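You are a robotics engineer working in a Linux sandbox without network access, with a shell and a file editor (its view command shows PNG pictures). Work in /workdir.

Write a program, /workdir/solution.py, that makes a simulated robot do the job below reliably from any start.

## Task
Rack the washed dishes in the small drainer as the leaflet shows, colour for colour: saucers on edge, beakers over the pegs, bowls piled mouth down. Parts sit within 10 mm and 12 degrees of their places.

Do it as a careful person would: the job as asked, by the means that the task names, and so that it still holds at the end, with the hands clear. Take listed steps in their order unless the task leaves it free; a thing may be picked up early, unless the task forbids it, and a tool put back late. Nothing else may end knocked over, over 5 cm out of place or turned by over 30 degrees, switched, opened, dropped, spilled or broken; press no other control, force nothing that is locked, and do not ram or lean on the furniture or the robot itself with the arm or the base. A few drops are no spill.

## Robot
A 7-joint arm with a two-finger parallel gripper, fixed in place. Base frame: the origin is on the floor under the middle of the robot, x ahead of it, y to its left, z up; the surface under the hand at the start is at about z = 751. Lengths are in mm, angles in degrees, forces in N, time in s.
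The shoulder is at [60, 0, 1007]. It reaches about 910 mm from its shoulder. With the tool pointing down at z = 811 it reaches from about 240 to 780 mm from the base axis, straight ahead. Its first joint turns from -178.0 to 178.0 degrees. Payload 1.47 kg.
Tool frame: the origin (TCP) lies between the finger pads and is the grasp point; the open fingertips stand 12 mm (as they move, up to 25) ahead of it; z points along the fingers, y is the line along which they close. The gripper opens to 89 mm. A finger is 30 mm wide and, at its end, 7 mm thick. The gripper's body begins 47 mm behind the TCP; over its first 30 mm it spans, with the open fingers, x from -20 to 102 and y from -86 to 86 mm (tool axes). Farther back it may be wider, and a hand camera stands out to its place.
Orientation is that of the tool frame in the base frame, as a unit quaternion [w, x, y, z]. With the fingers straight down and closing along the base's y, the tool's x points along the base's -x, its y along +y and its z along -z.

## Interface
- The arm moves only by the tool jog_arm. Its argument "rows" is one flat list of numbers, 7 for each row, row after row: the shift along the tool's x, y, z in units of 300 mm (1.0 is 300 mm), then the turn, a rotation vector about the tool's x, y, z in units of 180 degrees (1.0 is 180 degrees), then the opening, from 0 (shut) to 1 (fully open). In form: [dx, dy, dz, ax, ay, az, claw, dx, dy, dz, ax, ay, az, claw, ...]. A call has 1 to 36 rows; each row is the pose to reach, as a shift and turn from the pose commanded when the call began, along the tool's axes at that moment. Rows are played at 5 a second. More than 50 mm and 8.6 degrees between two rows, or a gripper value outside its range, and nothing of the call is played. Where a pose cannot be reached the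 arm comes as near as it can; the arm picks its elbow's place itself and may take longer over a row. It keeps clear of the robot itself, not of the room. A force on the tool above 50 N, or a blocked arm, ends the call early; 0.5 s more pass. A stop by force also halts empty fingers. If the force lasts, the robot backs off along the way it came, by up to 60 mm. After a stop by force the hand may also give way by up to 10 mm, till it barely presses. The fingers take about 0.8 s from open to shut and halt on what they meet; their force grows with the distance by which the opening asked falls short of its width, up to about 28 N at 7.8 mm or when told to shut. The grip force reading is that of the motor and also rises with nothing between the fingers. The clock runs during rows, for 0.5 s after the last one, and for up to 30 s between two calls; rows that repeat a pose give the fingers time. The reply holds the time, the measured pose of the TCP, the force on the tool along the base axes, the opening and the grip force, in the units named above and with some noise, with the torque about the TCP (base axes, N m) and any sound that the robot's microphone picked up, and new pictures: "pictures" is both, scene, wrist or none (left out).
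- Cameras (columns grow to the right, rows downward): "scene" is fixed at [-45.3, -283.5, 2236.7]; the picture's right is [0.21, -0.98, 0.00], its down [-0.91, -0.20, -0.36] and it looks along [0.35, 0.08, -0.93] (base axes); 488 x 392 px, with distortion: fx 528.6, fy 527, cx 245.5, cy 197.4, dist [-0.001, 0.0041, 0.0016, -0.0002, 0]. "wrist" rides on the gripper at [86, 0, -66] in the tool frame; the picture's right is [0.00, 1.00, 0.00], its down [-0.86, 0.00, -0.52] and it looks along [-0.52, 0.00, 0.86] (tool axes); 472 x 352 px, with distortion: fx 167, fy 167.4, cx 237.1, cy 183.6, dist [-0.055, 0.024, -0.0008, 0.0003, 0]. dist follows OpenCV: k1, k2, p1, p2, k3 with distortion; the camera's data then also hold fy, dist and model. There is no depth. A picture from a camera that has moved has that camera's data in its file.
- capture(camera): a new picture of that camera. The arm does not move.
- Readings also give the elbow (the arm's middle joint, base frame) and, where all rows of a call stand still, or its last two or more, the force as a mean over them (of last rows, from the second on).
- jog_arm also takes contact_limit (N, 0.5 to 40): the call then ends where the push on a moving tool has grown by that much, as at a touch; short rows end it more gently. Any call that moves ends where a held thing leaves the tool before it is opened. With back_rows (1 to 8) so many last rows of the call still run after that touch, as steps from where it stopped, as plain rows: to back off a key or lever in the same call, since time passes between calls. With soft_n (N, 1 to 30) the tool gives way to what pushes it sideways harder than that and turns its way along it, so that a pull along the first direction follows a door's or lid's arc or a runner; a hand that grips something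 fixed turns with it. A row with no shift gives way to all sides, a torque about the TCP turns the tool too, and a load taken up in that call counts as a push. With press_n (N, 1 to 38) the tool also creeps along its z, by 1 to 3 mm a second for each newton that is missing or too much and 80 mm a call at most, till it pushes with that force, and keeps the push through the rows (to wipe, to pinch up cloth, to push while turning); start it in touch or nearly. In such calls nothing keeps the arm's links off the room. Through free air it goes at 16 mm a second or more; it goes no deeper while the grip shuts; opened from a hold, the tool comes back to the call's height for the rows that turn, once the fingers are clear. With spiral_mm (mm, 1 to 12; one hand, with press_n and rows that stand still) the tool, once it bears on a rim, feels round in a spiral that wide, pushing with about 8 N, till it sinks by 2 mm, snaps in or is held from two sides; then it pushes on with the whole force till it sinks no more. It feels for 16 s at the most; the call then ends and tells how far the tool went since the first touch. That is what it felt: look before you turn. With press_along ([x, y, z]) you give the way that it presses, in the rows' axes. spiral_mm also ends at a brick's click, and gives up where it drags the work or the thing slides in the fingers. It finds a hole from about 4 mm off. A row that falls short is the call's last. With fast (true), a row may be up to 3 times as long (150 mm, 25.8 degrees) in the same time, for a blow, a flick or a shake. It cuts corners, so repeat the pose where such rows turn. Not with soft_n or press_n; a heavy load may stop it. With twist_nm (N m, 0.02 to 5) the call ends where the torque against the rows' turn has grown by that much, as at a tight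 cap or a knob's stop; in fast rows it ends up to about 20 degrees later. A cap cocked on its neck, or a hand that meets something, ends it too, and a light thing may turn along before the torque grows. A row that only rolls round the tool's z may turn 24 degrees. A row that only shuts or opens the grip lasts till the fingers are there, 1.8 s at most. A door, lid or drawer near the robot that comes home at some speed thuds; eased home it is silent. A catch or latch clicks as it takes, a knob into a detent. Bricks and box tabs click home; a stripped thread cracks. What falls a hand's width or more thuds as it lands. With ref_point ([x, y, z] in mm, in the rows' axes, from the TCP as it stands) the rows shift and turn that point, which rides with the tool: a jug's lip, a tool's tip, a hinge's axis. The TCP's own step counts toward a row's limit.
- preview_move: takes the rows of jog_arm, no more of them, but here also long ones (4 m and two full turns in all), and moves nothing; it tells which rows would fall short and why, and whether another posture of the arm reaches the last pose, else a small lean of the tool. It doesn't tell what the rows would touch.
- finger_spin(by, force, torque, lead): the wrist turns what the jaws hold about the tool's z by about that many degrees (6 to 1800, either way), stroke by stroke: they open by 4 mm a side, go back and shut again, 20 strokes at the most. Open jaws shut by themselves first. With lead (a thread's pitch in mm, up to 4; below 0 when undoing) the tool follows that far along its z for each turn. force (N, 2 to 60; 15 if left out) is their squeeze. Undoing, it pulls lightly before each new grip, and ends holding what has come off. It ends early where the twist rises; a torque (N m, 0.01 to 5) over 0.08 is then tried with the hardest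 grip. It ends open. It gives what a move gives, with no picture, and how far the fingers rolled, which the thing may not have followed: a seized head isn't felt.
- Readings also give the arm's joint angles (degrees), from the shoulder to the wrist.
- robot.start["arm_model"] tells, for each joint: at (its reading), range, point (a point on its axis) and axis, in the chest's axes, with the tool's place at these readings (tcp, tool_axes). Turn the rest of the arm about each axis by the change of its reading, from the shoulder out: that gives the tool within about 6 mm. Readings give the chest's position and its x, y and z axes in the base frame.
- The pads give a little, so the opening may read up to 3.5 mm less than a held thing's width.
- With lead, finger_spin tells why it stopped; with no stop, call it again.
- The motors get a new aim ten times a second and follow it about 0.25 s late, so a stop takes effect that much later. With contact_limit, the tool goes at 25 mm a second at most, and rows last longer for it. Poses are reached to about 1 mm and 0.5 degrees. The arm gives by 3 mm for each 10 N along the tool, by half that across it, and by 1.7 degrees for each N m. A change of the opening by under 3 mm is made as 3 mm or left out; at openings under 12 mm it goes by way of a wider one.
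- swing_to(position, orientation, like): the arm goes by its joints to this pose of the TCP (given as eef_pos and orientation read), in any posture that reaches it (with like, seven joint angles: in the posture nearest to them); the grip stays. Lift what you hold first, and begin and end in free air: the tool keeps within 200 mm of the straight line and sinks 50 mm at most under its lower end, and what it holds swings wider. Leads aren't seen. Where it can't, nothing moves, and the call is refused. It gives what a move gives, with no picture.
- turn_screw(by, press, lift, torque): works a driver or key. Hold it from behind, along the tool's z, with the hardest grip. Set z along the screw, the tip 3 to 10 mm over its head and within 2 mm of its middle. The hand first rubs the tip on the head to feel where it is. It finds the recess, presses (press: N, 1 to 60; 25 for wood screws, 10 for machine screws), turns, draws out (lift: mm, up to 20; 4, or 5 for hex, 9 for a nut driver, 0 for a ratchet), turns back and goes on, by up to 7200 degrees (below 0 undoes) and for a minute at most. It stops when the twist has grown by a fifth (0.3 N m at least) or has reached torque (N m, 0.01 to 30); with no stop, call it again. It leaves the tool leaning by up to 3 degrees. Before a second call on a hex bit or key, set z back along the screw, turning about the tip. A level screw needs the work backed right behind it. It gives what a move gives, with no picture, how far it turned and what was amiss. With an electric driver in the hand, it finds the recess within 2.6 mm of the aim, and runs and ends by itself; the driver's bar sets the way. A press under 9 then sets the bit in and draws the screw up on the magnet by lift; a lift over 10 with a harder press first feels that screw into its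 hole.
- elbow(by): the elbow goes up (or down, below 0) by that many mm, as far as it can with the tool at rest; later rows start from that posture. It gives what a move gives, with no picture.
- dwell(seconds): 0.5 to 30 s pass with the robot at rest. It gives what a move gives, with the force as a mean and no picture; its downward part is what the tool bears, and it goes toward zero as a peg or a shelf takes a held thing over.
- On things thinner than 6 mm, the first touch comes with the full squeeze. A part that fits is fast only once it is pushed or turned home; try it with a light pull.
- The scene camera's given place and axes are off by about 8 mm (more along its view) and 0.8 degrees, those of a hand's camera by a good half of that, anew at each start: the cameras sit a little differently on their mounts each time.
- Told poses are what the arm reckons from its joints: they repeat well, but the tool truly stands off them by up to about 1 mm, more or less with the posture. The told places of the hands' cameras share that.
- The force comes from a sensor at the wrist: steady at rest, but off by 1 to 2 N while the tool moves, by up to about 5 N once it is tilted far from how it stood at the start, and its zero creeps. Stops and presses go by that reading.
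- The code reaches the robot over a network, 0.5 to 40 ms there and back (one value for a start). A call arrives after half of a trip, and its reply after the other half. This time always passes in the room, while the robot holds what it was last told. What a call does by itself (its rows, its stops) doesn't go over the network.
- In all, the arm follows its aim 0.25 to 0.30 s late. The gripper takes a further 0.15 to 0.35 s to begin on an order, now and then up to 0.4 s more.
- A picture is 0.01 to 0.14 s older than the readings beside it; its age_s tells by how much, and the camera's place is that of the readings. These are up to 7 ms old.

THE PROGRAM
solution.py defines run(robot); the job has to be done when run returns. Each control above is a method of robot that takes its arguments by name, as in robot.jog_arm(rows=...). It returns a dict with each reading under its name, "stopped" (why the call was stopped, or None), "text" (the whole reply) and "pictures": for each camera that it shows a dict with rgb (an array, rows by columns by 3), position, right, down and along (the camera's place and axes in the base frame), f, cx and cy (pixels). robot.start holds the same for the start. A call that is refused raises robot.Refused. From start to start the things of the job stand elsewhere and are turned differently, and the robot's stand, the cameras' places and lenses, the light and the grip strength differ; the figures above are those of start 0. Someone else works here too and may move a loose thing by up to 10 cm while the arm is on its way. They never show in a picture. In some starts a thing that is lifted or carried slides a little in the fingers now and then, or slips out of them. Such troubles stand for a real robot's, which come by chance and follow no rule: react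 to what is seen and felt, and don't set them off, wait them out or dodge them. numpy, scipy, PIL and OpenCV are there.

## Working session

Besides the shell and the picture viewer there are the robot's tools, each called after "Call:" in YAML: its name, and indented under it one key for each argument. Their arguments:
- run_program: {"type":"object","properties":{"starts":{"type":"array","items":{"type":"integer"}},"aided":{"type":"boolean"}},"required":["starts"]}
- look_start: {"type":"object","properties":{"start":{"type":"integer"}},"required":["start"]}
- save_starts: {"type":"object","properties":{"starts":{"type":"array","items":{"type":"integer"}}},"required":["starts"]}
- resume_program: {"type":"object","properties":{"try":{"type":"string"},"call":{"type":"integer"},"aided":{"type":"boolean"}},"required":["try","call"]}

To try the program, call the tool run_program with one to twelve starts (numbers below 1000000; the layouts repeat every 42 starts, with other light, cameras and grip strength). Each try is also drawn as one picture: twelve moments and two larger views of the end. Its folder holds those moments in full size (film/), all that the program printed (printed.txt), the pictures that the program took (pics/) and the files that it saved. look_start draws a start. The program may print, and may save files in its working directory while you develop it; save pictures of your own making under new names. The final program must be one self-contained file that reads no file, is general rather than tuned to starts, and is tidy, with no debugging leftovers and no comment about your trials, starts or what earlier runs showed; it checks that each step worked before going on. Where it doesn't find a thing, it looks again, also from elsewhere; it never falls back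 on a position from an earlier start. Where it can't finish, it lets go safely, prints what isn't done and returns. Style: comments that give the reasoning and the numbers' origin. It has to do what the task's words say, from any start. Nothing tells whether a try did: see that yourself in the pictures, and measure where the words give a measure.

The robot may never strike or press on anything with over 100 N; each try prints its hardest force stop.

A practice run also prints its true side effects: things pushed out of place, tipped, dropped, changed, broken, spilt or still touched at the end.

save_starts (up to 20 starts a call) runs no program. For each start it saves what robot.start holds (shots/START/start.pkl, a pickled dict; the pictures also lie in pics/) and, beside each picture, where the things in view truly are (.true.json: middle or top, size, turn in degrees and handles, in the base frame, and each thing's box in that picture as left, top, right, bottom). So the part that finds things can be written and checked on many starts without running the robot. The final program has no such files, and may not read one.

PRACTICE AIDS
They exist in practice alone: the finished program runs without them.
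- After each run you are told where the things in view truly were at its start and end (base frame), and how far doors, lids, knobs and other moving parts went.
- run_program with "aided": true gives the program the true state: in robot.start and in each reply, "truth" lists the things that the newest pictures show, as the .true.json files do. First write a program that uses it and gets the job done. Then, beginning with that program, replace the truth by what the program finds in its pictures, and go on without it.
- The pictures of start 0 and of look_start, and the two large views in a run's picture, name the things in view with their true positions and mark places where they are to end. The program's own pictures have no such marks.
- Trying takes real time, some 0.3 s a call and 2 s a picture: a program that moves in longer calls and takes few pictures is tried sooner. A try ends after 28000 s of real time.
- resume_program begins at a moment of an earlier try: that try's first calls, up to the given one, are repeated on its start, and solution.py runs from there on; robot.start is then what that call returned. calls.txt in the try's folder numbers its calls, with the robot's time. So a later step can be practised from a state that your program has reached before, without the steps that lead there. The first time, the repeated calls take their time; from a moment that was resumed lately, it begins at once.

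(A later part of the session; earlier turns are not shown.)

```bash
cd /workdir && cat src/p5*.py
```

```text
# ---------------------------------------------------------------- the job

TOUCH = 4  # twice what the force reading is off by while the tool moves
ATTEMPTS = 6  # at one place, before the job goes on without it
# Where to look for dishes, in the drainer's frame: a patchwork of the camera's field of
# view. It begins beside the drainer, where washed things would be put.
LOOKOUTS = [(-330, 30), (330, 30), (0, 0), (330, 230), (0, 220), (-330, 230), (560, 30), (-560, 30)]


class Job:
    def __init__(self, robot):
        self.robot = robot
        self.arm = Arm(robot)
        self.mount = np.zeros(6)  # of the hand's camera, see View
        self.drainer = None
        self.dishes = []  # as last seen, racked or not; without the one in the hand
        self.failed_grips = []
        self.vacated = []  # spots on the trays from which dishes were taken
        # Each search is made from a little aside, so that glare doesn't hide a dish twice.
        self.asides = cycle([0 * X, 50 * X, -50 * Y, -50 * X, 30 * Y])

    # ------------------------------------------------------------ getting about

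    def over(self, spot, lean=0, side=0):
        """The hand pointing at a spot from 250 mm, which is well over all dishes."""
        bearing = turn(Z, heading(spot - self.arm.model.shoulder))
        return Pose(spot, bearing @ turn(X, side) @ turn(Y, -lean) @ DOWN).backed(250)

    def way(self, start, goal, dishes, load=None):
        """A clear way for the hand and its load, which is a dish in the tool's frame."""
        body = hand_points(load.shape.opening if load else max(self.arm.gap, self.arm.opening))
        if load:
            body = np.vstack([body, load.skin])
        return Obstacles(self.drainer, dishes).way(self.arm, start, goal, body)

    def travel(self, goal, load=None):
        # Two rows of rest cover the arm's lag and a picture's age.
        self.arm.move(*self.way(self.arm.aim, goal, self.dishes, load), rest=2)

    def picture(self):
        picture = self.robot.capture(camera="wrist")["pictures"]["wrist"]
        return HandView(picture, self.mount, self.arm.pose, self.arm.gap)

    def look(self, spot):
        """Two pictures of a spot, 30 degrees apart, which give depth."""
        arm = self.arm
        options = []
        # A lean of 15 puts the camera straight over the spot; the joints may ask for another.
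        for aside, lean in product((0, -15, 15, -30, 30), (15, 0, 30, 45)):
            pair = sorted((self.over(spot, lean, aside + side) for side in (-15, 15)),
                          key=lambda pose: np.linalg.norm(pose.p - arm.aim.p))
            spare = min(map(arm.model.spare, pair))
            if spare > 8:
                options.append((min(spare, 25) - (abs(aside) + abs(lean - 15)) / 3, pair))
        for _, pair in sorted(options, key=lambda option: -option[0]):
            if arm.could_reach(*self.way(arm.aim, pair[0], self.dishes), pair[1]):
                break
        else:
            raise Setback("the camera can't be brought to where it has to look")
        views = []
        for pose in pair:
            self.travel(pose)
            views.append(self.picture())
            arm.straighten()
        return views

    def withdraw(self):
        """Rise clear of everything, and take up a fresh posture over the drainer."""
        home = self.over(self.drainer.p)
        self.arm.reach(self.arm.aim.at_height(home.p[2]), step=25)
        if self.arm.pose.p[2] > home.p[2] - 60:  # a swing may sink by 50 mm
            self.arm.swing(home)

    # ------------------------------------------------------------ finding the drainer

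    def ring_hints(self):
        """Places that may be the drainer's ring: first from the start, then from round about."""
        height = COUNTER + PLATE_HEIGHT + RING_HEIGHT
        views = [View(picture) for picture in self.robot.start["pictures"].values()]
        for bearing in (None, 0, 55, 110, -55, -110):
            if bearing is not None:
                with noted():
                    self.arm.swing(self.over(500 * level(bearing) + height * Z, lean=15))
                views = [self.picture(),
                         View(self.robot.capture(camera="scene")["pictures"]["scene"])]
            rings = [ring for view in views for ring in find_rings(view, height)]
            for contrast, place in sorted(rings, key=lambda ring: -ring[0])[:2]:
                if contrast > 0.3:  # black on steel, even when blurred
                    yield place

    def measure_drainer(self, ring):
        """Find the drainer's pose and the camera's mount from the plate's holes."""
        self.arm.swing(self.over(ring))
        self.arm.move(self.over(ring).shifted(-70 * Z), rest=1)  # near enough to make out holes
        match = match_holes(self.picture(), ring)
        if match is None:
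            raise Setback("no perforated plate lies round that ring")
        guess, sightings = match[0], []
        stand = guess.out([20, -10, 165 if self.dishes else 125])  # 60 mm over saucers, or hoops
        # Rolling the hand tells the mount's error from the drainer's place; tilting does
        # the same for their heights.
        for z, x in ((-Z, Y), (0.4 * Y - Z, Y), (-Z, X + 0.3 * Y), (-0.45 * X - Z, Y),
                     (0.45 * X - Z, Y), (-Z, 0.3 * Y - X)):
            if self.arm.reach(Pose(stand, guess.R @ axes_along(z, x)), rest=1):
                view = self.picture()
                match = match_holes(view, guess.out(RING))
                if match and match[0].near(guess, 40, 10):
                    sightings.append((view, *match[1:]))
        # A sighting may be a row of holes off; the others then have to agree without it.
        # Fewer than four would agree in any case, as the mount takes up their difference.
        for count in range(len(sightings), 3, -1):
            results = [calibrate(chosen, guess) for chosen in combinations(sightings, count)]
            drainer, mount, miss = min(results, key=lambda result: result[2])
            if miss < 1.5:  # the arm's stated 1 mm makes one pixel here, a row of holes nine
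                self.drainer, self.mount = drainer, mount
                return
        raise Setback("the pictures of the drainer don't agree")

    def find_drainer(self):
        for ring in self.ring_hints():
            with noted():
                self.measure_drainer(ring)
                return
        raise Setback("the small drainer wasn't found")

    # ------------------------------------------------------------ keeping track of the dishes

    @property
    def places(self):
        return [Dish(shape, colour, self.drainer.out(middle), self.drainer.R @ axis)
                for shape, colour, middle, axis in LEAFLET]

    def others(self, dish):
        return [other for other in self.dishes if other is not dish]

    def missing(self, name):
        """Whether the leaflet shows more such dishes than are on the list."""
        return sum(p.name == name for p in self.places) > sum(d.name == name for d in self.dishes)

    def unlisted(self, dish, within):
        return not any(dish.near(other, within, np.inf) for other in self.dishes)

    def filled(self, place):
        return any(dish.near(place, *IN_PLACE) for dish in self.dishes)

    def loose(self, name, skip):
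        """Such a dish that is out of place: the nearest to the drainer, after skipping some."""
        places = self.places
        dishes = [dish for dish in self.dishes
                  if dish.name == name and not any(dish.near(place, *IN_PLACE) for place in places)]
        if not dishes:
            raise Setback(f"no loose {name} is in sight")
        dishes.sort(key=lambda dish: np.linalg.norm(dish.middle - self.drainer.p))
        return dishes[skip % len(dishes)]

    def settled(self, dish):
        """A dish that is flat on a tray within a measurement's error stands exactly so."""
        height = self.drainer.p[2] + TRAY_FLOOR + dish.shape.height / 2
        flat = dish.at([*dish.middle[:2], height], dish.shape.resting * Z)
        return flat if dish.near(flat, 5, 5) else dish

    def track(self, dishes, views):
        """Follow listed dishes in new views. Those that are gone are struck off, and returned."""
        gone = []
        for dish in dishes:
            self.dishes = self.others(dish)
            seen, shown, share = fit(dish, views, self.dishes, slack=(5,) * 6, reach=5)
            if shown < IN_VIEW:  # what is hidden stays as it was last seen
                self.dishes.append(dish)
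            elif share > BORNE_OUT:
                self.dishes.append(self.settled(seen))
            else:
                gone.append(dish)
        return gone

    def adopt(self, guesses, views, least=BORNE_OUT + 0.05):
        """List what the views bear out of these guesses. Among many, chance fits better."""
        finds = [recognise(guess, views, self.dishes)
                 for guess in guesses if self.unlisted(guess, 40)]
        ground = Obstacles(self.drainer, [])
        for dish, share in sorted(finds, key=lambda find: -find[1]):
            if (share > least and self.missing(dish.name) and self.unlisted(dish, 40)
                    and self.drainer.into(dish.middle)[1] < RACK_FRONT  # not the big rack's own
                    and ground.headroom(dish.skin) > -16):  # a saucer sinks 13 mm into the well
                self.dishes.append(self.settled(dish))

    def survey(self, spot, any_way_up=False):
        """Look at a spot, and bring the list of the dishes round it up to date."""
        ground = np.array([*spot[:2], self.drainer.p[2] + TRAY_FLOOR])
        views = self.look(ground + 20 * Z)
        nearby = [dish for dish in self.dishes
                  if np.linalg.norm(dish.middle - ground) < SEARCH - 40]
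        gone = self.track(nearby, views)
        for name, kind in {place.name: place for place in reversed(self.places)}.items():
            # A bowl may only seem gone because the next one, just found, has dropped onto it.
            lost = [dish for dish in gone if dish.name == name]
            self.track(lost, views)
            if not self.missing(name):
                continue
            guesses = [kind.at(middle, kind.shape.resting * Z)
                       for middle in seeds(kind.shape, kind.colour, views, ground)]
            if any_way_up:
                self.adopt(guesses, views, least=0.8)  # beyond doubt, which spares the long search
                likeliest = [guess for guess in guesses if self.unlisted(guess, 60)][:3]
                guesses += [lying for guess in likeliest for lying in tumbled(guess)]
                guesses += [leaning for dish in lost for leaning in askew(dish)]
            if self.missing(name):
                self.adopt(guesses, views)
        return views

    def take_stock(self, any_way_up=False):
        """Look round the drainer until every dish is accounted for."""
        aside = next(self.asides)
        for spot in LOOKOUTS:
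            if len(self.dishes) < len(LEAFLET):
                with noted():
                    self.survey(self.drainer.out([*spot, 0] + aside), any_way_up)

    def inspect(self):
        """Look at the racked dishes, and at whether the drainer still stands where it stood."""
        views = self.survey(self.drainer.p, any_way_up=True)
        ring = self.drainer.out(RING)
        covered = any(np.linalg.norm(dish.middle - ring) < 70 for dish in self.dishes)
        if not covered and max(ring_seen(view, self.drainer) for view in views) < IN_VIEW:
            self.measure_drainer(ring)
            self.take_stock(any_way_up=True)

    # ------------------------------------------------------------ moving one dish

    def plan(self, dish, places):
        """The first plan that hasn't failed before and that the arm can follow, or None."""
        shape, others = dish.shape, self.others(dish)
        fresh = (plan for plan in plans(self.arm, dish, places, Obstacles(self.drainer, others))
                 if not any(plan[0].near(failed, 40, 25) for failed in self.failed_grips))
        for take, put, place in islice(fresh, 30):
            there = self.way(self.arm.aim, take.backed(shape.lead), self.dishes)
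            back = self.way(take, put.shifted(shape.drop * Z), others, dish.carried(take, ORIGIN))
            if self.arm.could_reach(*there, take, *back, put):
                return take, put, place
        return None

    def stopovers(self, dish):
        """Where a fallen beaker can be laid with its foot toward the robot, for a better grip."""
        if dish.shape is not BEAKER or angle_between(dish.axis, -Z) < 45:
            return []
        obstacles = Obstacles(self.drainer, self.others(dish))
        # On its side, its middle is 30 mm up and its axis rises by the wall's taper.
        lying = [dish.at(spot + 30 * Z,
                         level(heading(spot - self.arm.model.shoulder) + aside) + 0.1 * Z)
                 for aside in (0, -40, 40, -80, 80) for spot in self.vacated[-3:]]
        return [place for place in lying
                if obstacles.room(place.skin) > 8 and not dish.near(place, 30, 30)]

    def holding(self, shape):
        return shape.held[0] < self.arm.gap < shape.held[1]

    def pick(self, dish, take):
        """Grip the dish. Gives it in the tool's frame."""
        arm, shape = self.arm, dish.shape
        arm.opening = shape.opening
        try:
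            self.travel(take.backed(shape.lead))
        except Setback:
            self.failed_grips.append(take)
            arm.reach(arm.aim.shifted(shape.drop * Z))  # off whatever the hand has met
            raise
        # It may have been moved meanwhile, or still be moving. One picture gives no depth,
        # so it only confirms the place, or shifts it by what two measurements can differ.
        seen, _, share = fit(dish, [self.picture()], self.others(dish),
                             slack=(5, 5, 0.3, 0.3, 0.3, 0.3), reach=6)
        if share < BORNE_OUT or not seen.near(dish, 4, 5):
            raise Setback(f"the {dish.name} isn't where it was")
        take = take.shifted(seen.middle - dish.middle)
        arm.reach(take.backed(shape.lead), take, contact_limit=TOUCH + 1)
        if np.linalg.norm(arm.pose.p - take.p) > 5:
            self.failed_grips.append(take)
            arm.reach(take.backed(shape.lead), step=15)
            raise Setback(f"the fingers met something on their way to the {dish.name}")
        arm.grip(0)
        if not self.holding(shape):
            self.failed_grips.append(take)
            self.release(shape)
            raise Setback(f"the fingers missed the {dish.name}")
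        self.dishes = self.others(dish)
        if self.settled(dish) is not dish:
            self.vacated.append(dish.middle - shape.height / 2 * Z)
        return seen.carried(arm.pose, ORIGIN)

    def release(self, shape):
        """Open the fingers, and draw them slowly off the way they came."""
        self.arm.grip(shape.opening)
        self.arm.reach(self.arm.aim.backed(shape.lead), step=15)

    def look_in_hand(self, load):
        """Where the load sits in the hand by now: it may slide and swivel between the pads."""
        if not self.holding(load.shape):
            raise Setback(f"the {load.name} has slipped out")
        tool = self.arm.pose
        seen, _, share = fit(load.carried(ORIGIN, tool), [self.picture()], [],
                             slack=(4, 2, 6, 2, 6, 2), axes=tool.R, reach=16)
        # The fingers vouch that it is there, so less of its outline will do.
        return seen.carried(tool, ORIGIN) if share > BORNE_OUT - 0.1 else load

    def put(self, load, place, pose):
        """Lower the load into its place until it bears, and let go of it if it sits right."""
        arm, shape = self.arm, load.shape
        # A saucer comes to rest with its foot against the hoop, 2 mm from the slot's middle.
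        target = place.middle - (2 * place.axis if shape is SAUCER else 0)
        self.travel(pose.shifted(shape.drop * Z), load)
        for _ in range(3):
            load = self.look_in_hand(load)
            R = Rotation.from_rotvec(tipping(pose.R @ load.axis, place.axis)).as_matrix() @ pose.R
            pose = Pose(target - R @ load.middle, R)
            arm.move(pose.shifted((shape.drop - 10) * Z))
            arm.reach(pose.shifted(-IN_PLACE[0] * Z), contact_limit=TOUCH)
            load = self.look_in_hand(load)
            dish = load.carried(ORIGIN, arm.pose)
            if dish.near(place, *IN_PLACE):
                # The arm gives 0.3 mm a newton: 5 N more seat it, so it doesn't swing when freed.
                arm.reach(arm.aim.shifted(-1.5 * Z))
                self.release(shape)
                self.dishes.append(dish)
                return
            arm.move(arm.aim.at_height(pose.p[2] + shape.drop), step=15, rest=2)
        raise Setback(f"the {load.name} doesn't go down into its place")

    def put_back(self, load, take):
        """Set the load down where it came from or, if the way is barred, on what is under it."""
        with noted():
            self.travel(take.shifted(load.shape.drop * Z), load)
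        self.arm.reach(self.arm.aim.at_height(take.p[2] - IN_PLACE[0]), contact_limit=TOUCH)
        self.release(load.shape)

    def rack(self, place, skip):
        """Bring one dish to its place, and see how it stands there."""
        self.survey(self.loose(place.name, skip).middle)
        dish = self.loose(place.name, skip)
        # The beakers are all alike, so any free peg will do.
        pegs = [other for other in self.places if other.shape is BEAKER and not self.filled(other)]
        plan = (self.plan(dish, pegs if dish.shape is BEAKER else [place])
                or self.plan(dish, self.stopovers(dish)))
        if plan is None:
            self.failed_grips.clear()  # with none other left, they are worth a second try
            raise Setback(f"the hand can't get at the {dish.name} as it lies")
        take, put, place = plan
        load = self.pick(dish, take)
        try:
            self.put(load, place, put)
        except Setback:
            self.arm.grip(0)
            if self.arm.gap > SAUCER.held[0]:  # something is still between the fingers
                self.put_back(load, take)
            raise
        self.failed_grips.clear()
        self.inspect()

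    # ------------------------------------------------------------ all of them

    def next_place(self, attempts):
        """The number of the leaflet's first empty place that is still worth an attempt, or None."""
        places = self.places
        for number, place in enumerate(places):
            beneath = [other for other in places[:number] if other.shape is place.shape is BOWL]
            if (attempts[number] < ATTEMPTS and not self.filled(place)
                    and all(map(self.filled, beneath))):
                return number
        return None

    def recover(self):
        """See how things stand after a setback: under the hand, in the drainer, and round about."""
        with noted():
            self.survey(self.arm.pose.p, any_way_up=True)
        with noted():
            self.withdraw()
        with noted():
            self.inspect()
        self.take_stock(any_way_up=True)

    def undone(self):
        if self.drainer is None:
            return ["every dish"]
        return [place.name for place in self.places if not self.filled(place)]

    def work(self):
        self.find_drainer()
        self.take_stock()
        attempts, fewest_left = [0] * len(LEAFLET), len(LEAFLET)
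        while (number := self.next_place(attempts)) is not None:
            try:
                # After two attempts with one dish, its like gets a turn.
                self.rack(self.places[number], skip=attempts[number] // 2)
            except Setback as setback:
                print("Setback:", setback)
                self.recover()
            attempts[number] += 1
            if len(self.undone()) < fewest_left:
                # One dish fewer may have freed another that was hemmed in.
                fewest_left = len(self.undone())
                attempts = [0 if self.filled(place) else min(count, ATTEMPTS - 2)
                            for place, count in zip(self.places, attempts)]
        self.withdraw()


def run(robot):
    job = Job(robot)
    with noted():
        job.work()
    undone = job.undone()
    print(f"Not racked: {', '.join(undone)}." if undone else "All dishes are racked.")
```

```bash
cd /workdir && cat src/p3*.py src/p4*.py
```

```text
# ---------------------------------------------------------------- the arm

FULL_GAP, MAX_ROWS, ROW_UNIT = 88.9, 36, 300  # from the interface's description
DOWN = np.diag([1.0, -1.0, -1.0])  # fingers down, camera on the far side: the wrist's mid-range


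def tip_ahead(gap):
    """How far the fingertips stand ahead of the TCP.

    They swing on 55 mm links, which gives the stated 12 mm open and 25 mm at most.
    """
    return np.sqrt(55 ** 2 - (gap / 2 - 9) ** 2) - 30


def block(*sections):
    """Corners of a body between two cross-sections, each (x from, x to, y from, y to, z)."""
    return np.array([[[(x, y, z) for x in (x0, x1)] for y in (y0, y1)]
                     for x0, x1, y0, y1, z in sections], float)


def finger_blocks(gap):
    """Both fingers in the tool frame: pad, knuckle and links, as the hand's camera shows them."""
    side, tip = gap / 2, tip_ahead(gap)
    sections = [(-15, 15, side, side + 7, tip), (-15, 15, side, side + 14, tip - 38),
                (-17, 17, side, side + 38, tip - 52), (-20, 20, 8, 58, -90)]
    return [block(*pair) * (1, mirror, 1)
            for pair in zip(sections, sections[1:]) for mirror in (1, -1)]


def hand_points(gap):
    """Points that fill the hand, in the tool frame. Body and camera have their stated size."""
    body = [block((-20, 102, -50, 50, -47), (-45, 105, -55, 55, -110)),
            block((-45, 45, -45, 45, -110), (-45, 45, -45, 45, -250))]
    points = []
    for blocks, spacing in ((finger_blocks(gap), 6), (body, 12)):
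        for filled in blocks:
            for _ in range(3):
                filled = np.moveaxis(dotted(*filled, spacing), 0, 2)
            points.append(filled.reshape(-1, 3))
    return np.vstack(points)


class Setback(Exception):
    """A step didn't work out; the job looks at things afresh and tries again."""


@contextmanager
def noted():
    """Tell of a setback, and carry on."""
    try:
        yield
    except Setback as setback:
        print("Setback:", setback)


class Kinematics:
    """The arm's own model, to choose poses that it reaches with room to spare."""

    def __init__(self, start):
        model = start["arm_model"]
        chest = Pose(start["chest position"], np.transpose(start["chest axes"]))
        self.at = np.array(model["at"])
        self.range = np.array(model["range"])
        self.points = chest.out(model["point"])
        self.axes = np.array([chest.R @ unit(axis) for axis in model["axis"]])
        self.tool = Pose(chest.out(model["tcp"]), chest.R @ np.transpose(model["tool_axes"]))
        self.shoulder = self.points[0]

    def forward(self, joints):
        """The tool's pose, and a point and the axis of each joint."""
        turns = Rotation.from_rotvec(self.axes * np.radians(joints - self.at)[:, None]).as_matrix()
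        link, points, axes = Pose(np.zeros(3), np.eye(3)), [], []
        for point, axis, R in zip(self.points, self.axes, turns):
            points.append(link.out(point))
            axes.append(link.R @ axis)
            link = Pose(link.out(point - R @ point), link.R @ R)
        return Pose(link.out(self.tool.p), link.R @ self.tool.R), np.array(points), np.array(axes)

    def posture(self, pose):
        """Joint angles for a pose with the elbow up (third joint at 0), or None."""
        # Damped Newton steps from a half-bent arm that faces the wrist; 300 mm count as a radian.
        wrist = pose.p - 200 * pose.R[:, 2] - self.shoulder
        roll = (heading(wrist) - heading(pose.R[:, 0]) + 180) % 360 - 180
        joints = np.array([heading(wrist), 10, 0, 100, 0, 60, roll])
        for _ in range(40):
            tool, points, axes = self.forward(joints)
            miss = np.r_[(pose.p - tool.p) / 300,
                         Rotation.from_matrix(pose.R @ tool.R.T).as_rotvec()]
            if np.linalg.norm(miss) < 2e-3:
                joints[6] = (joints[6] + 180) % 360 - 180
                return joints
            J = np.vstack([np.cross(axes, tool.p - points).T / 300, axes.T])
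            J[:, 2] = 0
            change = J.T @ np.linalg.solve(J @ J.T + 1e-3 * np.eye(6), miss)
            joints += np.degrees(change) * min(1, 0.4 / np.abs(change).max())
        return None

    def spare(self, pose):
        """Degrees that the tightest joint has left at a pose; below 0 if out of reach."""
        joints = self.posture(pose)
        if joints is None:
            return -90.0
        # Short of the joints' own ends, the arm is at full stretch with its fourth
        # joint near 20, and up against the camera's mast with its first near 118.
        return min(np.min(joints - self.range[:, 0]), np.min(self.range[:, 1] - joints),
                   joints[3] - 25, 2 * (118 - joints[0]))


class Arm:
    """Moves given as base-frame poses, on top of jog_arm's relative rows.

    pose and gap are as read; aim and opening are as commanded.
    """

    def __init__(self, robot):
        self.robot = robot
        self.model = Kinematics(robot.start)
        self.opening = robot.start["finger_gap"]
        self._take(robot.start)
        self.aim = self.pose

    def _take(self, reply):
        self.reading = reply
        self.gap = reply["finger_gap"]
        self.pose = Pose(reply["eef_pos"],
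                         Rotation.from_quat(np.roll(reply["orientation"], -1)).as_matrix())

    def _call(self, control, **arguments):
        try:
            self._take(control(**arguments))
        except self.robot.Refused as refusal:
            raise Setback(str(refusal)) from refusal

    def _rows(self, poses):
        rows = []
        for pose in poses:
            rotation = Rotation.from_matrix(self.aim.R.T @ pose.R).as_rotvec()
            rows += [*self.aim.into(pose.p) / ROW_UNIT, *rotation / np.pi,
                     min(self.opening / FULL_GAP, 1)]
        return [float(value) for value in rows]

    def _play(self, poses, **options):
        """Play poses as rows. True if the arm got through them."""
        for first in range(0, len(poses), MAX_ROWS):
            chunk = poses[first:first + MAX_ROWS]
            self._call(self.robot.jog_arm, rows=self._rows(chunk), **options)
            # Rows count from the commanded pose, which isn't told. After a
            # whole call it is the last row, give or take what the reading
            # shows; after a stop the reading is all there is.
            miss = self.pose.p - chunk[-1].p
            twist = Rotation.from_matrix(chunk[-1].R.T @ self.pose.R).as_rotvec()
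            if (self.reading["stopped"] or np.linalg.norm(miss) > 5
                    or np.linalg.norm(twist) > np.radians(3)):
                self.aim = self.pose
                return False
            self.aim = Pose(chunk[-1].p + 0.4 * miss,
                            chunk[-1].R @ Rotation.from_rotvec(0.4 * twist).as_matrix())
        return True

    def split(self, pose):
        """Bearing from the shoulder, lean and spin: blending these never winds the wrist up."""
        bearing = heading(pose.p - self.model.shoulder)
        R = turn(Z, -bearing) @ pose.R
        lean = tipping(-Z, R[:, 2])
        spin = heading(Rotation.from_rotvec(-lean).apply(R[:, 0]))
        return np.r_[pose.p, bearing, lean, spin]

    def line(self, start, end, step):
        """Rows from start to end, eased at both ends so that a load isn't jerked.

        They are step mm and 7 degrees apart at most, within jog_arm's 50 and 8.6.
        """
        a, b = self.split(start), self.split(end)
        if start.near(end, np.inf, 30):  # a small turn takes the short way, wound up or not
            b[7] += 360 * round((a[7] - b[7]) / 360)

        def blend(share):
            v = a + (b - a) * share
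            return Pose(v[:3], turn(Z, v[3]) @ Rotation.from_rotvec(v[4:7]).as_matrix()
                        @ turn(Z, v[7]) @ DOWN)

        marks = Rotation.from_matrix([blend(share).R for share in np.linspace(0, 1, 9)])
        turning = 8 * np.degrees((marks[:-1].inv() * marks[1:]).magnitude().max())
        count = int(1.35 * max(np.linalg.norm(end.p - start.p) / step, turning / 7)) + 1
        shares = np.arange(1, count + 1) / count
        return [blend(s - 0.35 * np.sin(2 * np.pi * s) / (2 * np.pi)) for s in shares]

    def _lines(self, way, step):
        return [pose for leg in zip((self.aim, *way), way) for pose in self.line(*leg, step)]

    def could_reach(self, *way):
        """Whether the arm would get through the poses, by the robot's own preview."""
        poses = self._lines(way, 40)
        thinned = poses[::-(len(poses) // MAX_ROWS + 1)][::-1]
        try:
            preview = self.robot.preview_move(rows=self._rows(thinned))
        except self.robot.Refused:
            return False
        return "would fall short" not in preview["text"]

    def reach(self, *way, step=40, rest=0, **options):
        """Go through the poses in straight lines. True if nothing stopped the arm."""
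        return self._play(self._lines(way, step) + [way[-1]] * rest, **options)

    def move(self, *way, **options):
        if not self.reach(*way, **options):
            raise Setback(self.reading["stopped"] or "the arm fell short of its aim")

    def grip(self, opening):
        """Set the fingers; the repeated rows cover their late start."""
        self.opening = opening
        self._play([self.aim] * 3)

    def swing(self, pose):
        """Go to a pose by the joints, into the elbow-up posture."""
        joints = self.model.posture(pose)
        if joints is None:
            raise Setback("no posture reaches that pose")
        self._call(self.robot.swing_to, position=pose.p.tolist(), like=joints.tolist(),
                   orientation=np.roll(Rotation.from_matrix(pose.R).as_quat(), 1).tolist())
        self.aim = self.pose

    def straighten(self):
        """Left to itself, the elbow wanders sideways and down until the shoulder locks."""
        if abs(self.reading["joint angles"][2]) > 40:
            with suppress(Setback):  # refused next to the mast; it can wait for the next look
                self.swing(self.aim)


# ---------------------------------------------------------------- planning

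def arch(foot, along, width, height):
    """Points on a wire that is bent into an upturned U."""
    bend = [foot + (height - width / 2) * Z + width / 2 * (x * along + y * Z)
            for x, y, _ in spokes(64)[:33]]
    return np.vstack([bend] + [dotted(end, end * (1, 1, 0), 4) for end in (bend[0], bend[-1])])


class Obstacles:
    """What the hand and its load have to keep clear of."""

    def __init__(self, drainer, dishes):
        self.drainer = drainer
        wires = ([arch(np.array([x, PEG_ROW, 0]), X, PEG_WIDTH, PEG_HEIGHT) for x in PEGS]
                 + [arch(np.array([x, HOOP_ROW, 0]), Y, HOOP_WIDTH, HOOP_HEIGHT) for x in HOOPS])
        self.tree = cKDTree(np.vstack([drainer.out(np.vstack(wires))]
                                      + [dish.skin for dish in dishes]))

    def room(self, points):
        """The least distance of the points from wires and dishes, up to 20 mm."""
        low = points[points[:, 2] < self.tree.maxes[2] + 20]
        return self.tree.query(low, distance_upper_bound=20)[0].min(initial=20)

    def headroom(self, points):
        """The points' least height over the drainer's plate or, beside it, the trays' floor."""
        local = self.drainer.into(points)
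        over_plate = np.all(np.abs(local[:, :2]) < np.add(PLATE_HALF, 3), axis=1)
        return np.min(local[:, 2] - np.where(over_plate, 0, TRAY_FLOOR))

    def before_rack(self, points):
        """How far the points stay in front of the big rack, unless they are above it."""
        local = self.drainer.into(points)
        return RACK_FRONT - local[local[:, 2] < RACK_TOP, 1].max(initial=0)

    def way(self, arm, start, goal, body):
        """Up, across and down, as high as it takes for body (in the tool frame) to pass.

        The margins cover the trays' 13 mm rims and a load that slides in the fingers.
        """
        for height in min(start.p[2], goal.p[2]) + np.arange(0, 260, 10):
            across = [pose.at_height(max(pose.p[2], height)) for pose in (start, goal)]
            if all(self.headroom(swept) > 40 and self.room(swept) > 18
                   and self.before_rack(swept) > RACK_OVERHANG
                   for swept in (pose.out(body) for pose in across + arm.line(*across, 25))):
                break
        return across + [goal]


def grips(shape):
    """Ways to hold a dish, as poses of the tool in the dish's frame; the soundest first."""
    if shape is SAUCER:
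        # Too wide for the fingers, so by its wall, whose middle lies 3.5 mm inside the
        # outline. With the tips 19 mm in from the rim, the lower one just clears the tray.
        (r0, h0), (r1, h1) = shape.wall
        inward = unit([r0 - r1, 0, h0 - h1])
        rim = Pose([r1, 0, h1], axes_along(inward, -Y))
        return [Pose(rim.out([0, 3.5, 19 - tip_ahead(5)]), rim.R)]
    if shape is BOWL:
        # By its foot ring, the tips' lowest corner 1 mm short of the bowl's shoulder.
        return [Pose((shape.wall[0][1] - 1 - 15 * np.sin(np.radians(lean))) * Z, turn(Y, lean))
                .backed(tip_ahead(40)) for lean in (0, 10, 20)]
    # A beaker round its narrow end, 20 mm from its middle; leaning adds reach.
    holds = [(lean, abs(lean) / 5 - 20) for lean in (0, 10, 20, 30, 45, 60, -20, -35)]
    # One that has fallen over, also across its middle or from its mouth.
    holds += [*product((90, -90, 70, -110, 110), (0, -20, 15)), (-135, 10)]
    # The tips pass that point by 14 mm; by 8 where it lies, to stay over the tray's rim.
    return [Pose(along * Z, turn(Y, lean)).backed(tip_ahead(58) - (14 if abs(lean) < 45 else 8))
            for lean, along in holds]


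def stances(arm, dish, grip, obstacles):
    """(comfort, pose) for this grip all round the dish, the handiest first.

    Comfort is 1 with 8 mm of room round the hand, 15 degrees left in every
    joint, and the hand clear of whatever sticks out of the big rack.
    """
    frame, lead, hand = dish.frame(), dish.shape.lead, hand_points(dish.shape.opening)
    options = []
    for spin in range(0, 360, 15):
        spun = Pose(frame.p, frame.R @ turn(Z, spin))
        pose = Pose(spun.out(grip.p), spun.R @ grip.R)
        roll = abs(arm.split(pose)[7])
        # The wrist keeps 45 degrees of its roll for the way, and the fingers point downward.
        # The hand's blocks are generous, so their corners may dip 8 mm into the ground.
        if roll > 135 or pose.R[2, 2] > -0.3 or obstacles.headroom(pose.out(hand)) < -8:
            continue
        room = min(obstacles.room(pose.backed(back).out(hand)) for back in (0, lead / 2, lead))
        spare = min(arm.model.spare(pose), arm.model.spare(pose.shifted(110 * Z)))
        comfort = min(room / 8, spare / 15, obstacles.before_rack(pose.out(hand)) / RACK_OVERHANG)
        if comfort > 0.3:
            # With comfort enough, steep fingers and an unwound wrist decide.
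            merit = min(comfort, 1.5) - 2 * pose.R[2, 2] - roll / 300
            options.append((merit, comfort, pose))
    return [option[1:] for option in sorted(options, key=lambda option: -option[0])]


def plans(arm, dish, places, obstacles):
    """(pose to take the dish, pose to put it, place): the comfortable ones, then the tight ones."""
    tight = []
    for grip in grips(dish.shape):
        takes = stances(arm, dish, grip, obstacles)
        for place in places if takes else ():
            for comfort, put in stances(arm, place, grip, obstacles)[:2]:
                for ease, take in takes:
                    if min(ease, comfort) >= 0.9:
                        yield take, put, place
                    else:
                        tight.append((min(ease, comfort), take, put, place))
    yield from (plan[1:] for plan in sorted(tight, key=lambda plan: -plan[0]))
```

```bash
cd /workdir && cat tools/spy.py tools/lib.py tools/rep.py tools/ed.py tools/common.py; ls runs | tail -30; for s in 31 36 39; do echo == $s; cat runs/027_start$s/printed.txt; done
```

```text
# ---- development wrapper
import pickle as _pk
class _Spy:
    def __init__(s,robot):
        s._r=robot;s.start=robot.start;s.Refused=robot.Refused;s.log=[dict(robot.start,name='0',call='start')];s.n=0;s.f=open('trace.txt','w')
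    def __getattr__(s,k):
        f=getattr(s._r,k)
        def g(**kw):
            r=f(**kw);s.n+=1
            s.log.append(dict(r,name=str(s.n),call=k,kw=kw))
            if 'eef_pos' in r:
                ex=[l for l in r['text'].split('\n') if l.split(':')[0] not in ('time_s','eef_pos','orientation','contact_force','moment','finger_gap','finger_force','joint angles','elbow','chest position','chest axes') and not l.startswith('joints allow') and 'mean' not in l]
                print(s.n,k[:5],len(kw.get('rows',[]))//7,'t',r['time_s'],r['eef_pos'],'F',r['contact_force'],'gap',r['finger_gap'],r['finger_force'],'J',[int(j) for j in r['joint angles']],(r['stopped'] or '').replace('the force on the tool changed by as much as was asked; the commanded pose now lies on the row\'s line, as far along as the tool got','TOUCH'),*[e for e in ex if not r['stopped'] or r['stopped'] not in e],file=s.f,flush=True)
            else: print(s.n,k,kw.get('camera') or r['text'][-150:],file=s.f,flush=True)
            return r
        return g
_run=run
_print=print
def run(robot):
    global SPY,print
    SPY=_Spy(robot)
    def print(*a,**k):
        if 'file' not in k: _print('   #',*a,file=SPY.f,flush=True)
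        _print(*a,**k)
    try: _run(SPY)
    finally: _pk.dump(SPY.log,open('log.pkl','wb'))
def dbg(*a): _print('   .',*a,file=SPY.f,flush=True)
import sys as _sys
_fit=fit
def fit(guess,views,others,**k):
    r=_fit(guess,views,others,**k);f=_sys._getframe(1);who=f.f_code.co_name;seen,shown,share=r
    if who=='track' and share<.7 and shown>.4: dbg('track',guess.name,_fmt(f.f_locals['self'],seen),round(shown,2),round(share,2))
    if who=='pick': dbg('hover',(seen.middle-guess.middle).round(1),round(shown,2),round(share,2))
    if who=='look_in_hand': dbg('in hand',((seen.middle-guess.middle)@k['axes']).round(1),(np.degrees(tipping(guess.axis,seen.axis))@k['axes']).round(1),round(shown,2),round(share,2))
    return r
def _fmt(job,d): return job.drainer.into(d.middle).round(1).tolist(),(d.axis@job.drainer.R).round(2).tolist()
_settled=Job.settled
def _s(self,d):
    f=_sys._getframe(1)
    if f.f_code.co_name=='adopt': dbg('found',d.name,_fmt(self,d),round(f.f_locals['share'],2))
    return _settled(self,d)
Job.settled=_s
_cal=calibrate
def calibrate(s,g):
    r=_cal(s,g);dbg('cal',len(s),round(r[2],2));_pk.dump((r[0].p,r[0].R,r[1]),open('cal.pkl','wb'));return r
_rs=ring_seen
def ring_seen(v,d):
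    r=_rs(v,d)
    if _sys._getframe(1).f_code.co_name!='match_holes': dbg('ring',round(r,2))
    return r
from common import *
import time,os
for _f in sorted(glob.glob('/workdir/src/p*.py')): exec(compile(open(_f).read(),_f,'exec'))
KINDS=[(BEAKER,'blue'),(BOWL,'white'),(BOWL,'red'),(BOWL,'yellow'),(SAUCER,'orange'),(SAUCER,'green')]
def toolpose(r): return Pose(r['eef_pos'],Rotation.from_quat(np.roll(r['orientation'],-1)).as_matrix())
def draw(v,dishes,k=2,col=(255,0,255)):
    im=cv2.resize(v.rgb.astype(np.uint8)[:,:,::-1],None,fx=k,fy=k,interpolation=cv2.INTER_CUBIC)
    for d in dishes:
        for p in v.project(d.outline(v.eye.p)[0]): cv2.circle(im,tuple(int(x) for x in np.int32((p*k+(k-1)/2)*16)),12,col,-1,cv2.LINE_AA,4)
    return im
def tname(t): return t['name'].replace('dip ','')
def hviews(run):
    """(call number, HandView, reading, truth) of every wrist picture of a run"""
    L=pickle.load(open(f'/workdir/runs/{run}/log.pkl','rb'));p,R,m=pickle.load(open(f'/workdir/runs/{run}/cal.pkl','rb'));out=[]
    for r in L[1:]:
        if 'eef_pos' in r: last=r
        if 'wrist' in r.get('pictures',{}): out.append((int(r['name']),HandView(r['pictures']['wrist'],m,toolpose(last),last['finger_gap']),last,r.get('truth')))
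    return Pose(p,R),out
def drawfit(v,d,others=(),k=3,reach=4):
    im=draw(v,[],k);P,A,px,sh,off,fo=trace_edges(d,v,v.clear_for(d,others),reach);U=v.project(P)
    for u,s,o,f,p in zip(U,sh,off,fo,px):
        c=(128,128,128) if not s else (0,0,255) if not f else (0,255,0) if abs(o)<max(1,1.5/p) else (0,255,255)
        cv2.circle(im,tuple(int(x) for x in (u*k+(k-1)/2)*16),24,c,-1,cv2.LINE_AA,4)
    m=np.clip(v.project(d.middle)*k-170,0,np.array(im.shape[1::-1])-340).astype(int)
    return im[m[1]:m[1]+340,m[0]:m[0]+340]
def some_views(run,ns):
    L=pickle.load(open(f'/workdir/runs/{run}/log.pkl','rb'));p,R,m=pickle.load(open(f'/workdir/runs/{run}/cal.pkl','rb'));out=[]
    for r in L[1:]:
        if 'eef_pos' in r: last=r
        if int(r['name']) in ns and 'wrist' in r.get('pictures',{}): out.append((int(r['name']),HandView(r['pictures']['wrist'],m,toolpose(last),last['finger_gap']),last,r.get('truth')))
    return Pose(p,R),out
import sys,re
from lib import *
# short report of aided runs: end errors by truth, odd lines of the trace
for run in sorted(sum([glob.glob(f'/workdir/runs/{a}*') for a in sys.argv[1:]],[]),key=os.path.getmtime):
    L=pickle.load(open(run+'/log.pkl','rb'));D=Pose(*pickle.load(open(run+'/cal.pkl','rb'))[:2]);o=[]
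    T=[r for r in L if r['call']=='capture'][-1].get('truth') or []
    for sh,c,m,ax in LEAFLET:
        c=[t for t in T if tname(t)==f'{c} {sh.name}']
        if not c: o.append('?');continue
        t=min(c,key=lambda t:np.linalg.norm(D.into(t['centre'])-m));o.append(f"{np.linalg.norm(D.into(t['centre'])-m):.0f}/{abs(t['tilt']-(90 if sh is SAUCER else 180))}")
    J=np.array([r['joint angles'] for r in L[2:] if 'joint angles' in r]);e=min(r['elbow'][2] for r in L[1:] if 'elbow' in r)
    print(os.path.basename(run),' '.join(o),'| elbow',round(e),'swings',sum(r['call']=='swing_to' for r in L),'noway',open(run+'/trace.txt').read().count('no way'),'t',[r['time_s'] for r in L if 'time_s' in r][-1])
    n=0
    for l in open(run+'/trace.txt'):
        if l[0]!=' ': n=l.split()[0]
        f=[float(x) for x in re.findall(r'-?\d+\.?\d*',l)];l=l.strip()
        if (l.startswith('# Set') or l.startswith('. track') and .3<f[-1]<.6 or l.startswith('. cal') and (f[0]<6 or f[1]>.6) or l.startswith('. ring') and max(f)<.7 or l.startswith('. found') and (f[-1]<.7 or int(n)>40) or l.startswith('. hover') and f[-1]>.3 and (f[-1]<.65 or np.hypot(*f[:2])>2)
            or l.startswith('. in hand') and (f[-1]<.55 or max(map(abs,f[:6]))>6) or l.startswith('. touch') and abs(f[2])>3): print('    ',n,l[:110])
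def sub(f,old,new,n=1):
    s=open(f).read();assert s.count(old)>=1,(f,old);open(f,'w').write(s.replace(old,new) if n==0 else s.replace(old,new,n))
def between(f,a,b,new):
    s=open(f).read();i=s.index(a);j=s.index(b,i) if b else len(s);open(f,'w').write(s[:i]+new+s[j:])
P0,P1,P2,P3,P4,P5=['/workdir/src/'+n for n in ('p0_head.py','p1_view.py','p2_dish.py','p3_arm.py','p4_plan.py','p5_job.py')]
import pickle, json, numpy as np, cv2, glob
def load(s):
    d=pickle.load(open(f'/workdir/shots/{s}/start.pkl','rb'))
    T=json.load(open(f'/workdir/shots/{s}/pics/000_scene.true.json'))['things']
    return d,T
def dframe(T):
    dr=[t for t in T if 'drainer' in t['name']][0]
    a=np.radians(dr['yaw']);R=np.array([[np.cos(a),-np.sin(a),0],[np.sin(a),np.cos(a),0],[0,0,1]])
    return R,np.array([dr['centre'][0],dr['centre'][1],dr['foot_top_z'][0]])
def proj(p,X):
    X=np.atleast_2d(X)-p['position']
    x=X@p['right'];y=X@p['down'];z=X@p['along']
    x=x/z;y=y/z;k1,k2,p1,p2,k3=p['dist'];r=x*x+y*y
    g=1+k1*r+k2*r*r+k3*r**3
    return np.c_[p['f']*(x*g+2*p1*x*y+p2*(r+2*x*x))+p['cx'],p['fy']*(y*g+p1*(r+2*y*y)+2*p2*x*y)+p['cy']]
def ray(p,uv):
    K=np.array([[p['f'],0,p['cx']],[0,p['fy'],p['cy']],[0,0,1]])
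    n=cv2.undistortPointsIter(np.array(uv,float).reshape(-1,1,2),K,np.array(p['dist'],float),None,None,(3,50,1e-9)).reshape(-1,2)
    d=n[:,:1]*p['right']+n[:,1:]*p['down']+p['along']
    return d/np.linalg.norm(d,axis=1,keepdims=True)
def tri(os,ds):
    A=sum(np.eye(3)-np.outer(d,d) for d in ds);b=sum((np.eye(3)-np.outer(d,d))@o for o,d in zip(os,ds))
    return np.linalg.solve(A,b)
def runlog(run):
    return {r['name']:r for r in pickle.load(open('/workdir/runs/'+run+'/log.pkl','rb'))}
def pic(r): return list(r['pictures'].values())[0]
024_start55
024_start56
025_start57
025_start61
025_start84
025_start97
026_start102
026_start103
026_start105
026_start109
026_start139
026_start85
026_start86
026_start87
026_start89
026_start90
026_start93
026_start96
027_start30
027_start31
027_start32
027_start33
027_start34
027_start35
027_start36
027_start37
027_start38
027_start39
027_start40
027_start41
== 31
Setback: the orange saucer isn't where it was
Setback: the orange saucer isn't where it was
Setback: the orange saucer isn't where it was
Setback: the orange saucer isn't where it was
Setback: the orange saucer isn't where it was
Setback: the orange saucer isn't where it was
Setback: the hand can't get at the orange saucer as it lies
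Setback: the hand can't get at the orange saucer as it lies
Not racked: orange saucer.
== 36
Setback: the orange saucer isn't where it was
Setback: the orange saucer isn't where it was
Setback: the orange saucer isn't where it was
Setback: the orange saucer isn't where it was
Setback: the orange saucer isn't where it was
Setback: the orange saucer isn't where it was
Setback: the orange saucer isn't where it was
Setback: the orange saucer isn't where it was
Setback: the hand can't get at the orange saucer as it lies
Setback: the hand can't get at the orange saucer as it lies
Not racked: orange saucer.
== 39
Setback: the blue beaker isn't where it was
Setback: the blue beaker isn't where it was
Setback: the blue beaker isn't where it was
Setback: the blue beaker isn't where it was
Setback: the blue beaker isn't where it was
Setback: the blue beaker isn't where it was
Setback: the blue beaker isn't where it was
Setback: the blue beaker isn't where it was
Setback: the blue beaker isn't where it was
Setback: the blue beaker isn't where it was
Setback: the blue beaker isn't where it was
Setback: the blue beaker isn't where it was
Setback: the blue beaker isn't where it was
Setback: the blue beaker isn't where it was
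Setback: the blue beaker isn't where it was
Setback: the blue beaker isn't where it was
Setback: the blue beaker isn't where it was
Setback: the blue beaker isn't where it was
Setback: the blue beaker isn't where it was
Setback: the blue beaker isn't where it was
Setback: the blue beaker isn't where it was
Setback: the blue beaker isn't where it was
Setback: the blue beaker isn't where it was
Setback: the blue beaker isn't where it was
Not racked: blue beaker.
```

```bash
cd /workdir && cat src/p*.py tools/spy.py > solution.py && df -h . | tail -1 && du -sh runs
```

```text
/dev/vda        252G  7.4G   74G  10% /
5.8G	runs
```

Call:
run_program:
  starts: [31,36,39,35]
  aided: true

```text
start 31: the program ran to its end; ended at 1575 s after 946 calls; force stops 0; side effects: dip bowl on the floor; picture: runs/028_start31/film.png
truly, at the start (base frame, mm): small steel drainer middle [454.0, 288.0, 789.0], turned -58.0 degrees; orange saucer middle [205.0, 610.0, 761.0], turned -60.0 degrees; green saucer middle [275.0, 489.0, 761.0], turned -20.0 degrees; orange saucer middle [403.0, 564.0, 761.0], turned 20.0 degrees; green saucer middle [333.0, 684.0, 761.0], turned 60.0 degrees; blue beaker middle [707.0, 135.0, 787.0], turned -58.0 degrees; blue beaker middle [754.0, 60.0, 787.0], turned -33.0 degrees; blue beaker middle [801.0, -14.0, 787.0], turned -8.0 degrees; blue beaker middle [716.0, -67.0, 787.0], turned 17.0 degrees; white dip bowl middle [629.0, 53.0, 771.0], turned -58.0 degrees; red dip bowl middle [533.0, 7.0, 771.0], turned -58.0 degrees; yellow dip bowl middle [609.0, -104.0, 771.0], turned -58.0 degrees
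truly, at the end (base frame, mm): small steel drainer middle [454.0, 288.0, 789.0], turned -58.0 degrees; orange saucer middle [373.0, 308.0, 812.0], turned -144.0 degrees; green saucer middle [353.0, 340.0, 812.0], turned -144.0 degrees; orange saucer middle [332.0, 372.0, 812.0], turned 27.0 degrees; green saucer middle [393.0, 276.0, 812.0], turned 30.0 degrees; blue beaker middle [431.0, 427.0, 807.0], turned 32.0 degrees; blue beaker middle [478.0, 354.0, 807.0], turned 72.0 degrees; blue beaker middle [570.0, 210.0, 807.0], turned -8.0 degrees; blue beaker middle [524.0, 282.0, 807.0], turned 15.0 degrees; white dip bowl middle [458.0, 182.0, 791.0], turned -27.0 degrees; yellow dip bowl middle [609.0, -104.0, 771.0], turned -58.0 degrees; grey tray middle [304.0, 587.0, 751.0], turned -60.0 degrees; cream tray middle [661.0, 2.0, 751.0], turned -58.0 degrees
Setback: stopped in row 8: the held thing left the tool; the commanded pose is now the measured one
Setback: no loose red bowl is in sight
Setback: no loose red bowl is in sight
Setback: no loose red bowl is in sight
Setback: no loose red bowl is in sight
Setback: no loose red bowl is in sight
Setback: no loose red bowl is in sight
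Setback: no loose red bowl is in sight
Setback: no loose red bowl is in sight
Setback: no loose red bowl is in sight
Setback: the orange saucer isn't where it was
Setback: the orange saucer isn't where it was
Setback: the orange saucer isn't where it was
Setback: the orange saucer isn't where it was
Setback: the orange saucer isn't where it was
Setback: no loose red bowl is in sight
Setback: no loose red bowl is in sight
Setback: no loose red bowl is in sight
Setback: no loose red bowl is in sight
Not racked: red bowl, yellow bowl.

start 36: the program ran to its end; ended at 615 s after 454 calls; force stops 0; side effects: none; picture: runs/028_start36/film.png
truly, at the start (base frame, mm): small steel drainer middle [423.0, -14.0, 785.0], turned -78.0 degrees; orange saucer middle [300.0, 369.0, 757.0], turned -78.0 degrees; green saucer middle [330.0, 232.0, 757.0], turned -38.0 degrees; orange saucer middle [610.0, 249.0, 753.0], turned -178.0 degrees; green saucer middle [445.0, 400.0, 757.0], turned 42.0 degrees; blue beaker middle [620.0, -251.0, 784.0], turned -79.0 degrees; blue beaker middle [636.0, -337.0, 784.0], turned -54.0 degrees; blue beaker middle [653.0, -424.0, 784.0], turned -29.0 degrees; blue beaker middle [555.0, -442.0, 784.0], turned -4.0 degrees; white dip bowl middle [517.0, -299.0, 768.0], turned -79.0 degrees; red dip bowl middle [411.0, -307.0, 768.0], turned -79.0 degrees; yellow dip bowl middle [442.0, -437.0, 768.0], turned -79.0 degrees; cream tray middle [528.0, -358.0, 747.0], turned -79.0 degrees
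truly, at the end (base frame, mm): small steel drainer middle [423.0, -14.0, 785.0], turned -78.0 degrees; orange saucer middle [337.0, 107.0, 809.0], turned -167.0 degrees; green saucer middle [346.0, 70.0, 809.0], turned -2.0 degrees; orange saucer middle [610.0, 249.0, 753.0], turned -178.0 degrees; green saucer middle [361.0, -5.0, 809.0], turned 12.0 degrees; blue beaker middle [450.0, 124.0, 804.0], turned 11.0 degrees; blue beaker middle [469.0, 40.0, 804.0], turned -9.0 degrees; blue beaker middle [506.0, -128.0, 804.0], turned 1.0 degrees; blue beaker middle [486.0, -44.0, 804.0], turned 11.0 degrees; white dip bowl middle [389.0, -115.0, 788.0], turned -66.0 degrees; red dip bowl middle [390.0, -115.0, 801.0], turned -49.0 degrees; yellow dip bowl middle [390.0, -116.0, 814.0], turned -46.0 degrees; grey tray middle [387.0, 316.0, 747.0], turned -78.0 degrees
Setback: the orange saucer isn't where it was
Setback: the orange saucer isn't where it was
Setback: the orange saucer isn't where it was
Setback: the orange saucer isn't where it was
Setback: the orange saucer isn't where it was
Setback: the orange saucer isn't where it was
Setback: the orange saucer isn't where it was
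Setback: the orange saucer isn't where it was
Setback: the hand can't get at the orange saucer as it lies
Setback: the hand can't get at the orange saucer as it lies
Not racked: orange saucer.

start 39: the program ran to its end; ended at 1744 s after 1292 calls; force stops 0; side effects: none; picture: runs/028_start39/film.png
truly, at the start (base frame, mm): small steel drainer middle [434.0, 210.0, 801.0], turned -54.0 degrees; orange saucer middle [168.0, 512.0, 773.0], turned -54.0 degrees; green saucer middle [250.0, 398.0, 773.0], turned -14.0 degrees; orange saucer middle [370.0, 485.0, 773.0], turned 26.0 degrees; green saucer middle [288.0, 598.0, 773.0], turned 66.0 degrees; blue beaker middle [704.0, 81.0, 800.0], turned -55.0 degrees; blue beaker middle [755.0, 9.0, 800.0], turned -30.0 degrees; blue beaker middle [806.0, -63.0, 800.0], turned -5.0 degrees; blue beaker middle [724.0, -121.0, 800.0], turned 20.0 degrees; white dip bowl middle [630.0, -6.0, 784.0], turned -55.0 degrees; red dip bowl middle [537.0, -57.0, 784.0], turned -55.0 degrees; yellow dip bowl middle [619.0, -163.0, 784.0], turned -55.0 degrees; cream tray middle [665.0, -55.0, 763.0], turned -55.0 degrees
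truly, at the end (base frame, mm): small steel drainer middle [434.0, 210.0, 801.0], turned -54.0 degrees; orange saucer middle [352.0, 225.0, 825.0], turned -144.0 degrees; green saucer middle [329.0, 256.0, 825.0], turned -142.0 degrees; orange saucer middle [307.0, 286.0, 825.0], turned 34.0 degrees; green saucer middle [374.0, 194.0, 825.0], turned 35.0 degrees; blue beaker middle [405.0, 348.0, 820.0], turned 35.0 degrees; blue beaker middle [755.0, 9.0, 800.0], turned -30.0 degrees; blue beaker middle [454.0, 278.0, 820.0], turned 100.0 degrees; blue beaker middle [696.0, -64.0, 800.0], turned 21.0 degrees; white dip bowl middle [444.0, 104.0, 804.0], turned -39.0 degrees; red dip bowl middle [444.0, 104.0, 817.0], turned -40.0 degrees; yellow dip bowl middle [444.0, 104.0, 830.0], turned -25.0 degrees; grey tray middle [269.0, 498.0, 763.0], turned -54.0 degrees; cream tray middle [665.0, -55.0, 763.0], turned -55.0 degrees
Setback: the blue beaker isn't where it was
Setback: the blue beaker isn't where it was
Setback: the blue beaker isn't where it was
Setback: the blue beaker isn't where it was
Setback: the blue beaker isn't where it was
Setback: the blue beaker isn't where it was
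Setback: the blue beaker isn't where it was
Setback: the blue beaker isn't where it was
Setback: the blue beaker isn't where it was
Setback: the blue beaker isn't where it was
Setback: the blue beaker isn't where it was
Setback: the blue beaker isn't where it was
Setback: the blue beaker isn't where it was
Setback: the blue beaker isn't where it was
Setback: the blue beaker isn't where it was
Setback: the blue beaker isn't where it was
Setback: the blue beaker isn't where it was
Setback: the blue beaker isn't where it was
Setback: the blue beaker isn't where it was
Setback: the blue beaker isn't where it was
Setback: the blue beaker isn't where it was
Setback: the blue beaker isn't where it was
Setback: the blue beaker isn't where it was
Setback: the blue beaker isn't where it was
Setback: the blue beaker isn't where it was
Setback: the blue beaker isn't where it was
Setback: the blue beaker isn't where it was
Setback: the blue beaker isn't where it was
Setback: the blue beaker isn't where it was
Setback: the blue beaker isn't where it was
Setback: the blue beaker isn't where it was
Setback: the blue beaker isn't where it was
Setback: the blue beaker isn't where it was
Setback: the blue beaker isn't where it was
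Setback: the blue beaker isn't where it was
Setback: the blue beaker isn't where it was
Setback: the blue beaker isn't where it was
Setback: the blue beaker isn't where it was
Setback: the blue beaker isn't where it was
Setback: the blue beaker isn't where it was
Setback: the blue beaker isn't where it was
Setback: the blue beaker isn't where it was
Setback: the blue beaker isn't where it was
Setback: the blue beaker isn't where it was
Setback: the blue beaker isn't where it was
Setback: the blue beaker isn't where it was
Not racked: blue beaker, blue beaker.

start 35: the program ran to its end; ended at 438 s after 304 calls; force stops 0; side effects: none; picture: runs/028_start35/film.png
truly, at the start (base frame, mm): small steel drainer middle [429.0, -18.0, 789.0], turned -83.0 degrees; orange saucer middle [342.0, 374.0, 761.0], turned -83.0 degrees; green saucer middle [359.0, 235.0, 761.0], turned -43.0 degrees; orange saucer middle [506.0, 253.0, 761.0], turned -3.0 degrees; green saucer middle [489.0, 392.0, 761.0], turned 37.0 degrees; blue beaker middle [607.0, -246.0, 787.0], turned -83.0 degrees; blue beaker middle [618.0, -333.0, 787.0], turned -58.0 degrees; blue beaker middle [628.0, -420.0, 787.0], turned -33.0 degrees; blue beaker middle [529.0, -432.0, 787.0], turned -8.0 degrees; white dip bowl middle [501.0, -287.0, 771.0], turned -83.0 degrees; red dip bowl middle [395.0, -287.0, 771.0], turned -83.0 degrees; yellow dip bowl middle [417.0, -420.0, 771.0], turned -83.0 degrees; grey tray middle [424.0, 313.0, 751.0], turned -83.0 degrees
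truly, at the end (base frame, mm): small steel drainer middle [429.0, -18.0, 789.0], turned -83.0 degrees; orange saucer middle [364.0, 34.0, 812.0], turned -172.0 degrees; green saucer middle [359.0, 72.0, 812.0], turned -169.0 degrees; orange saucer middle [354.0, 110.0, 812.0], turned 3.0 degrees; green saucer middle [368.0, -3.0, 812.0], turned 6.0 degrees; blue beaker middle [467.0, 117.0, 807.0], turned 0.0 degrees; blue beaker middle [478.0, 32.0, 807.0], turned -13.0 degrees; blue beaker middle [499.0, -139.0, 807.0], turned -1.0 degrees; blue beaker middle [489.0, -54.0, 807.0], turned 7.0 degrees; white dip bowl middle [387.0, -117.0, 791.0], turned -68.0 degrees; red dip bowl middle [386.0, -118.0, 804.0], turned -68.0 degrees; yellow dip bowl middle [386.0, -116.0, 817.0], turned -53.0 degrees; grey tray middle [424.0, 313.0, 751.0], turned -83.0 degrees; cream tray middle [508.0, -346.0, 751.0], turned -83.0 degrees
Setback: the red bowl isn't where it was
All dishes are racked.
```

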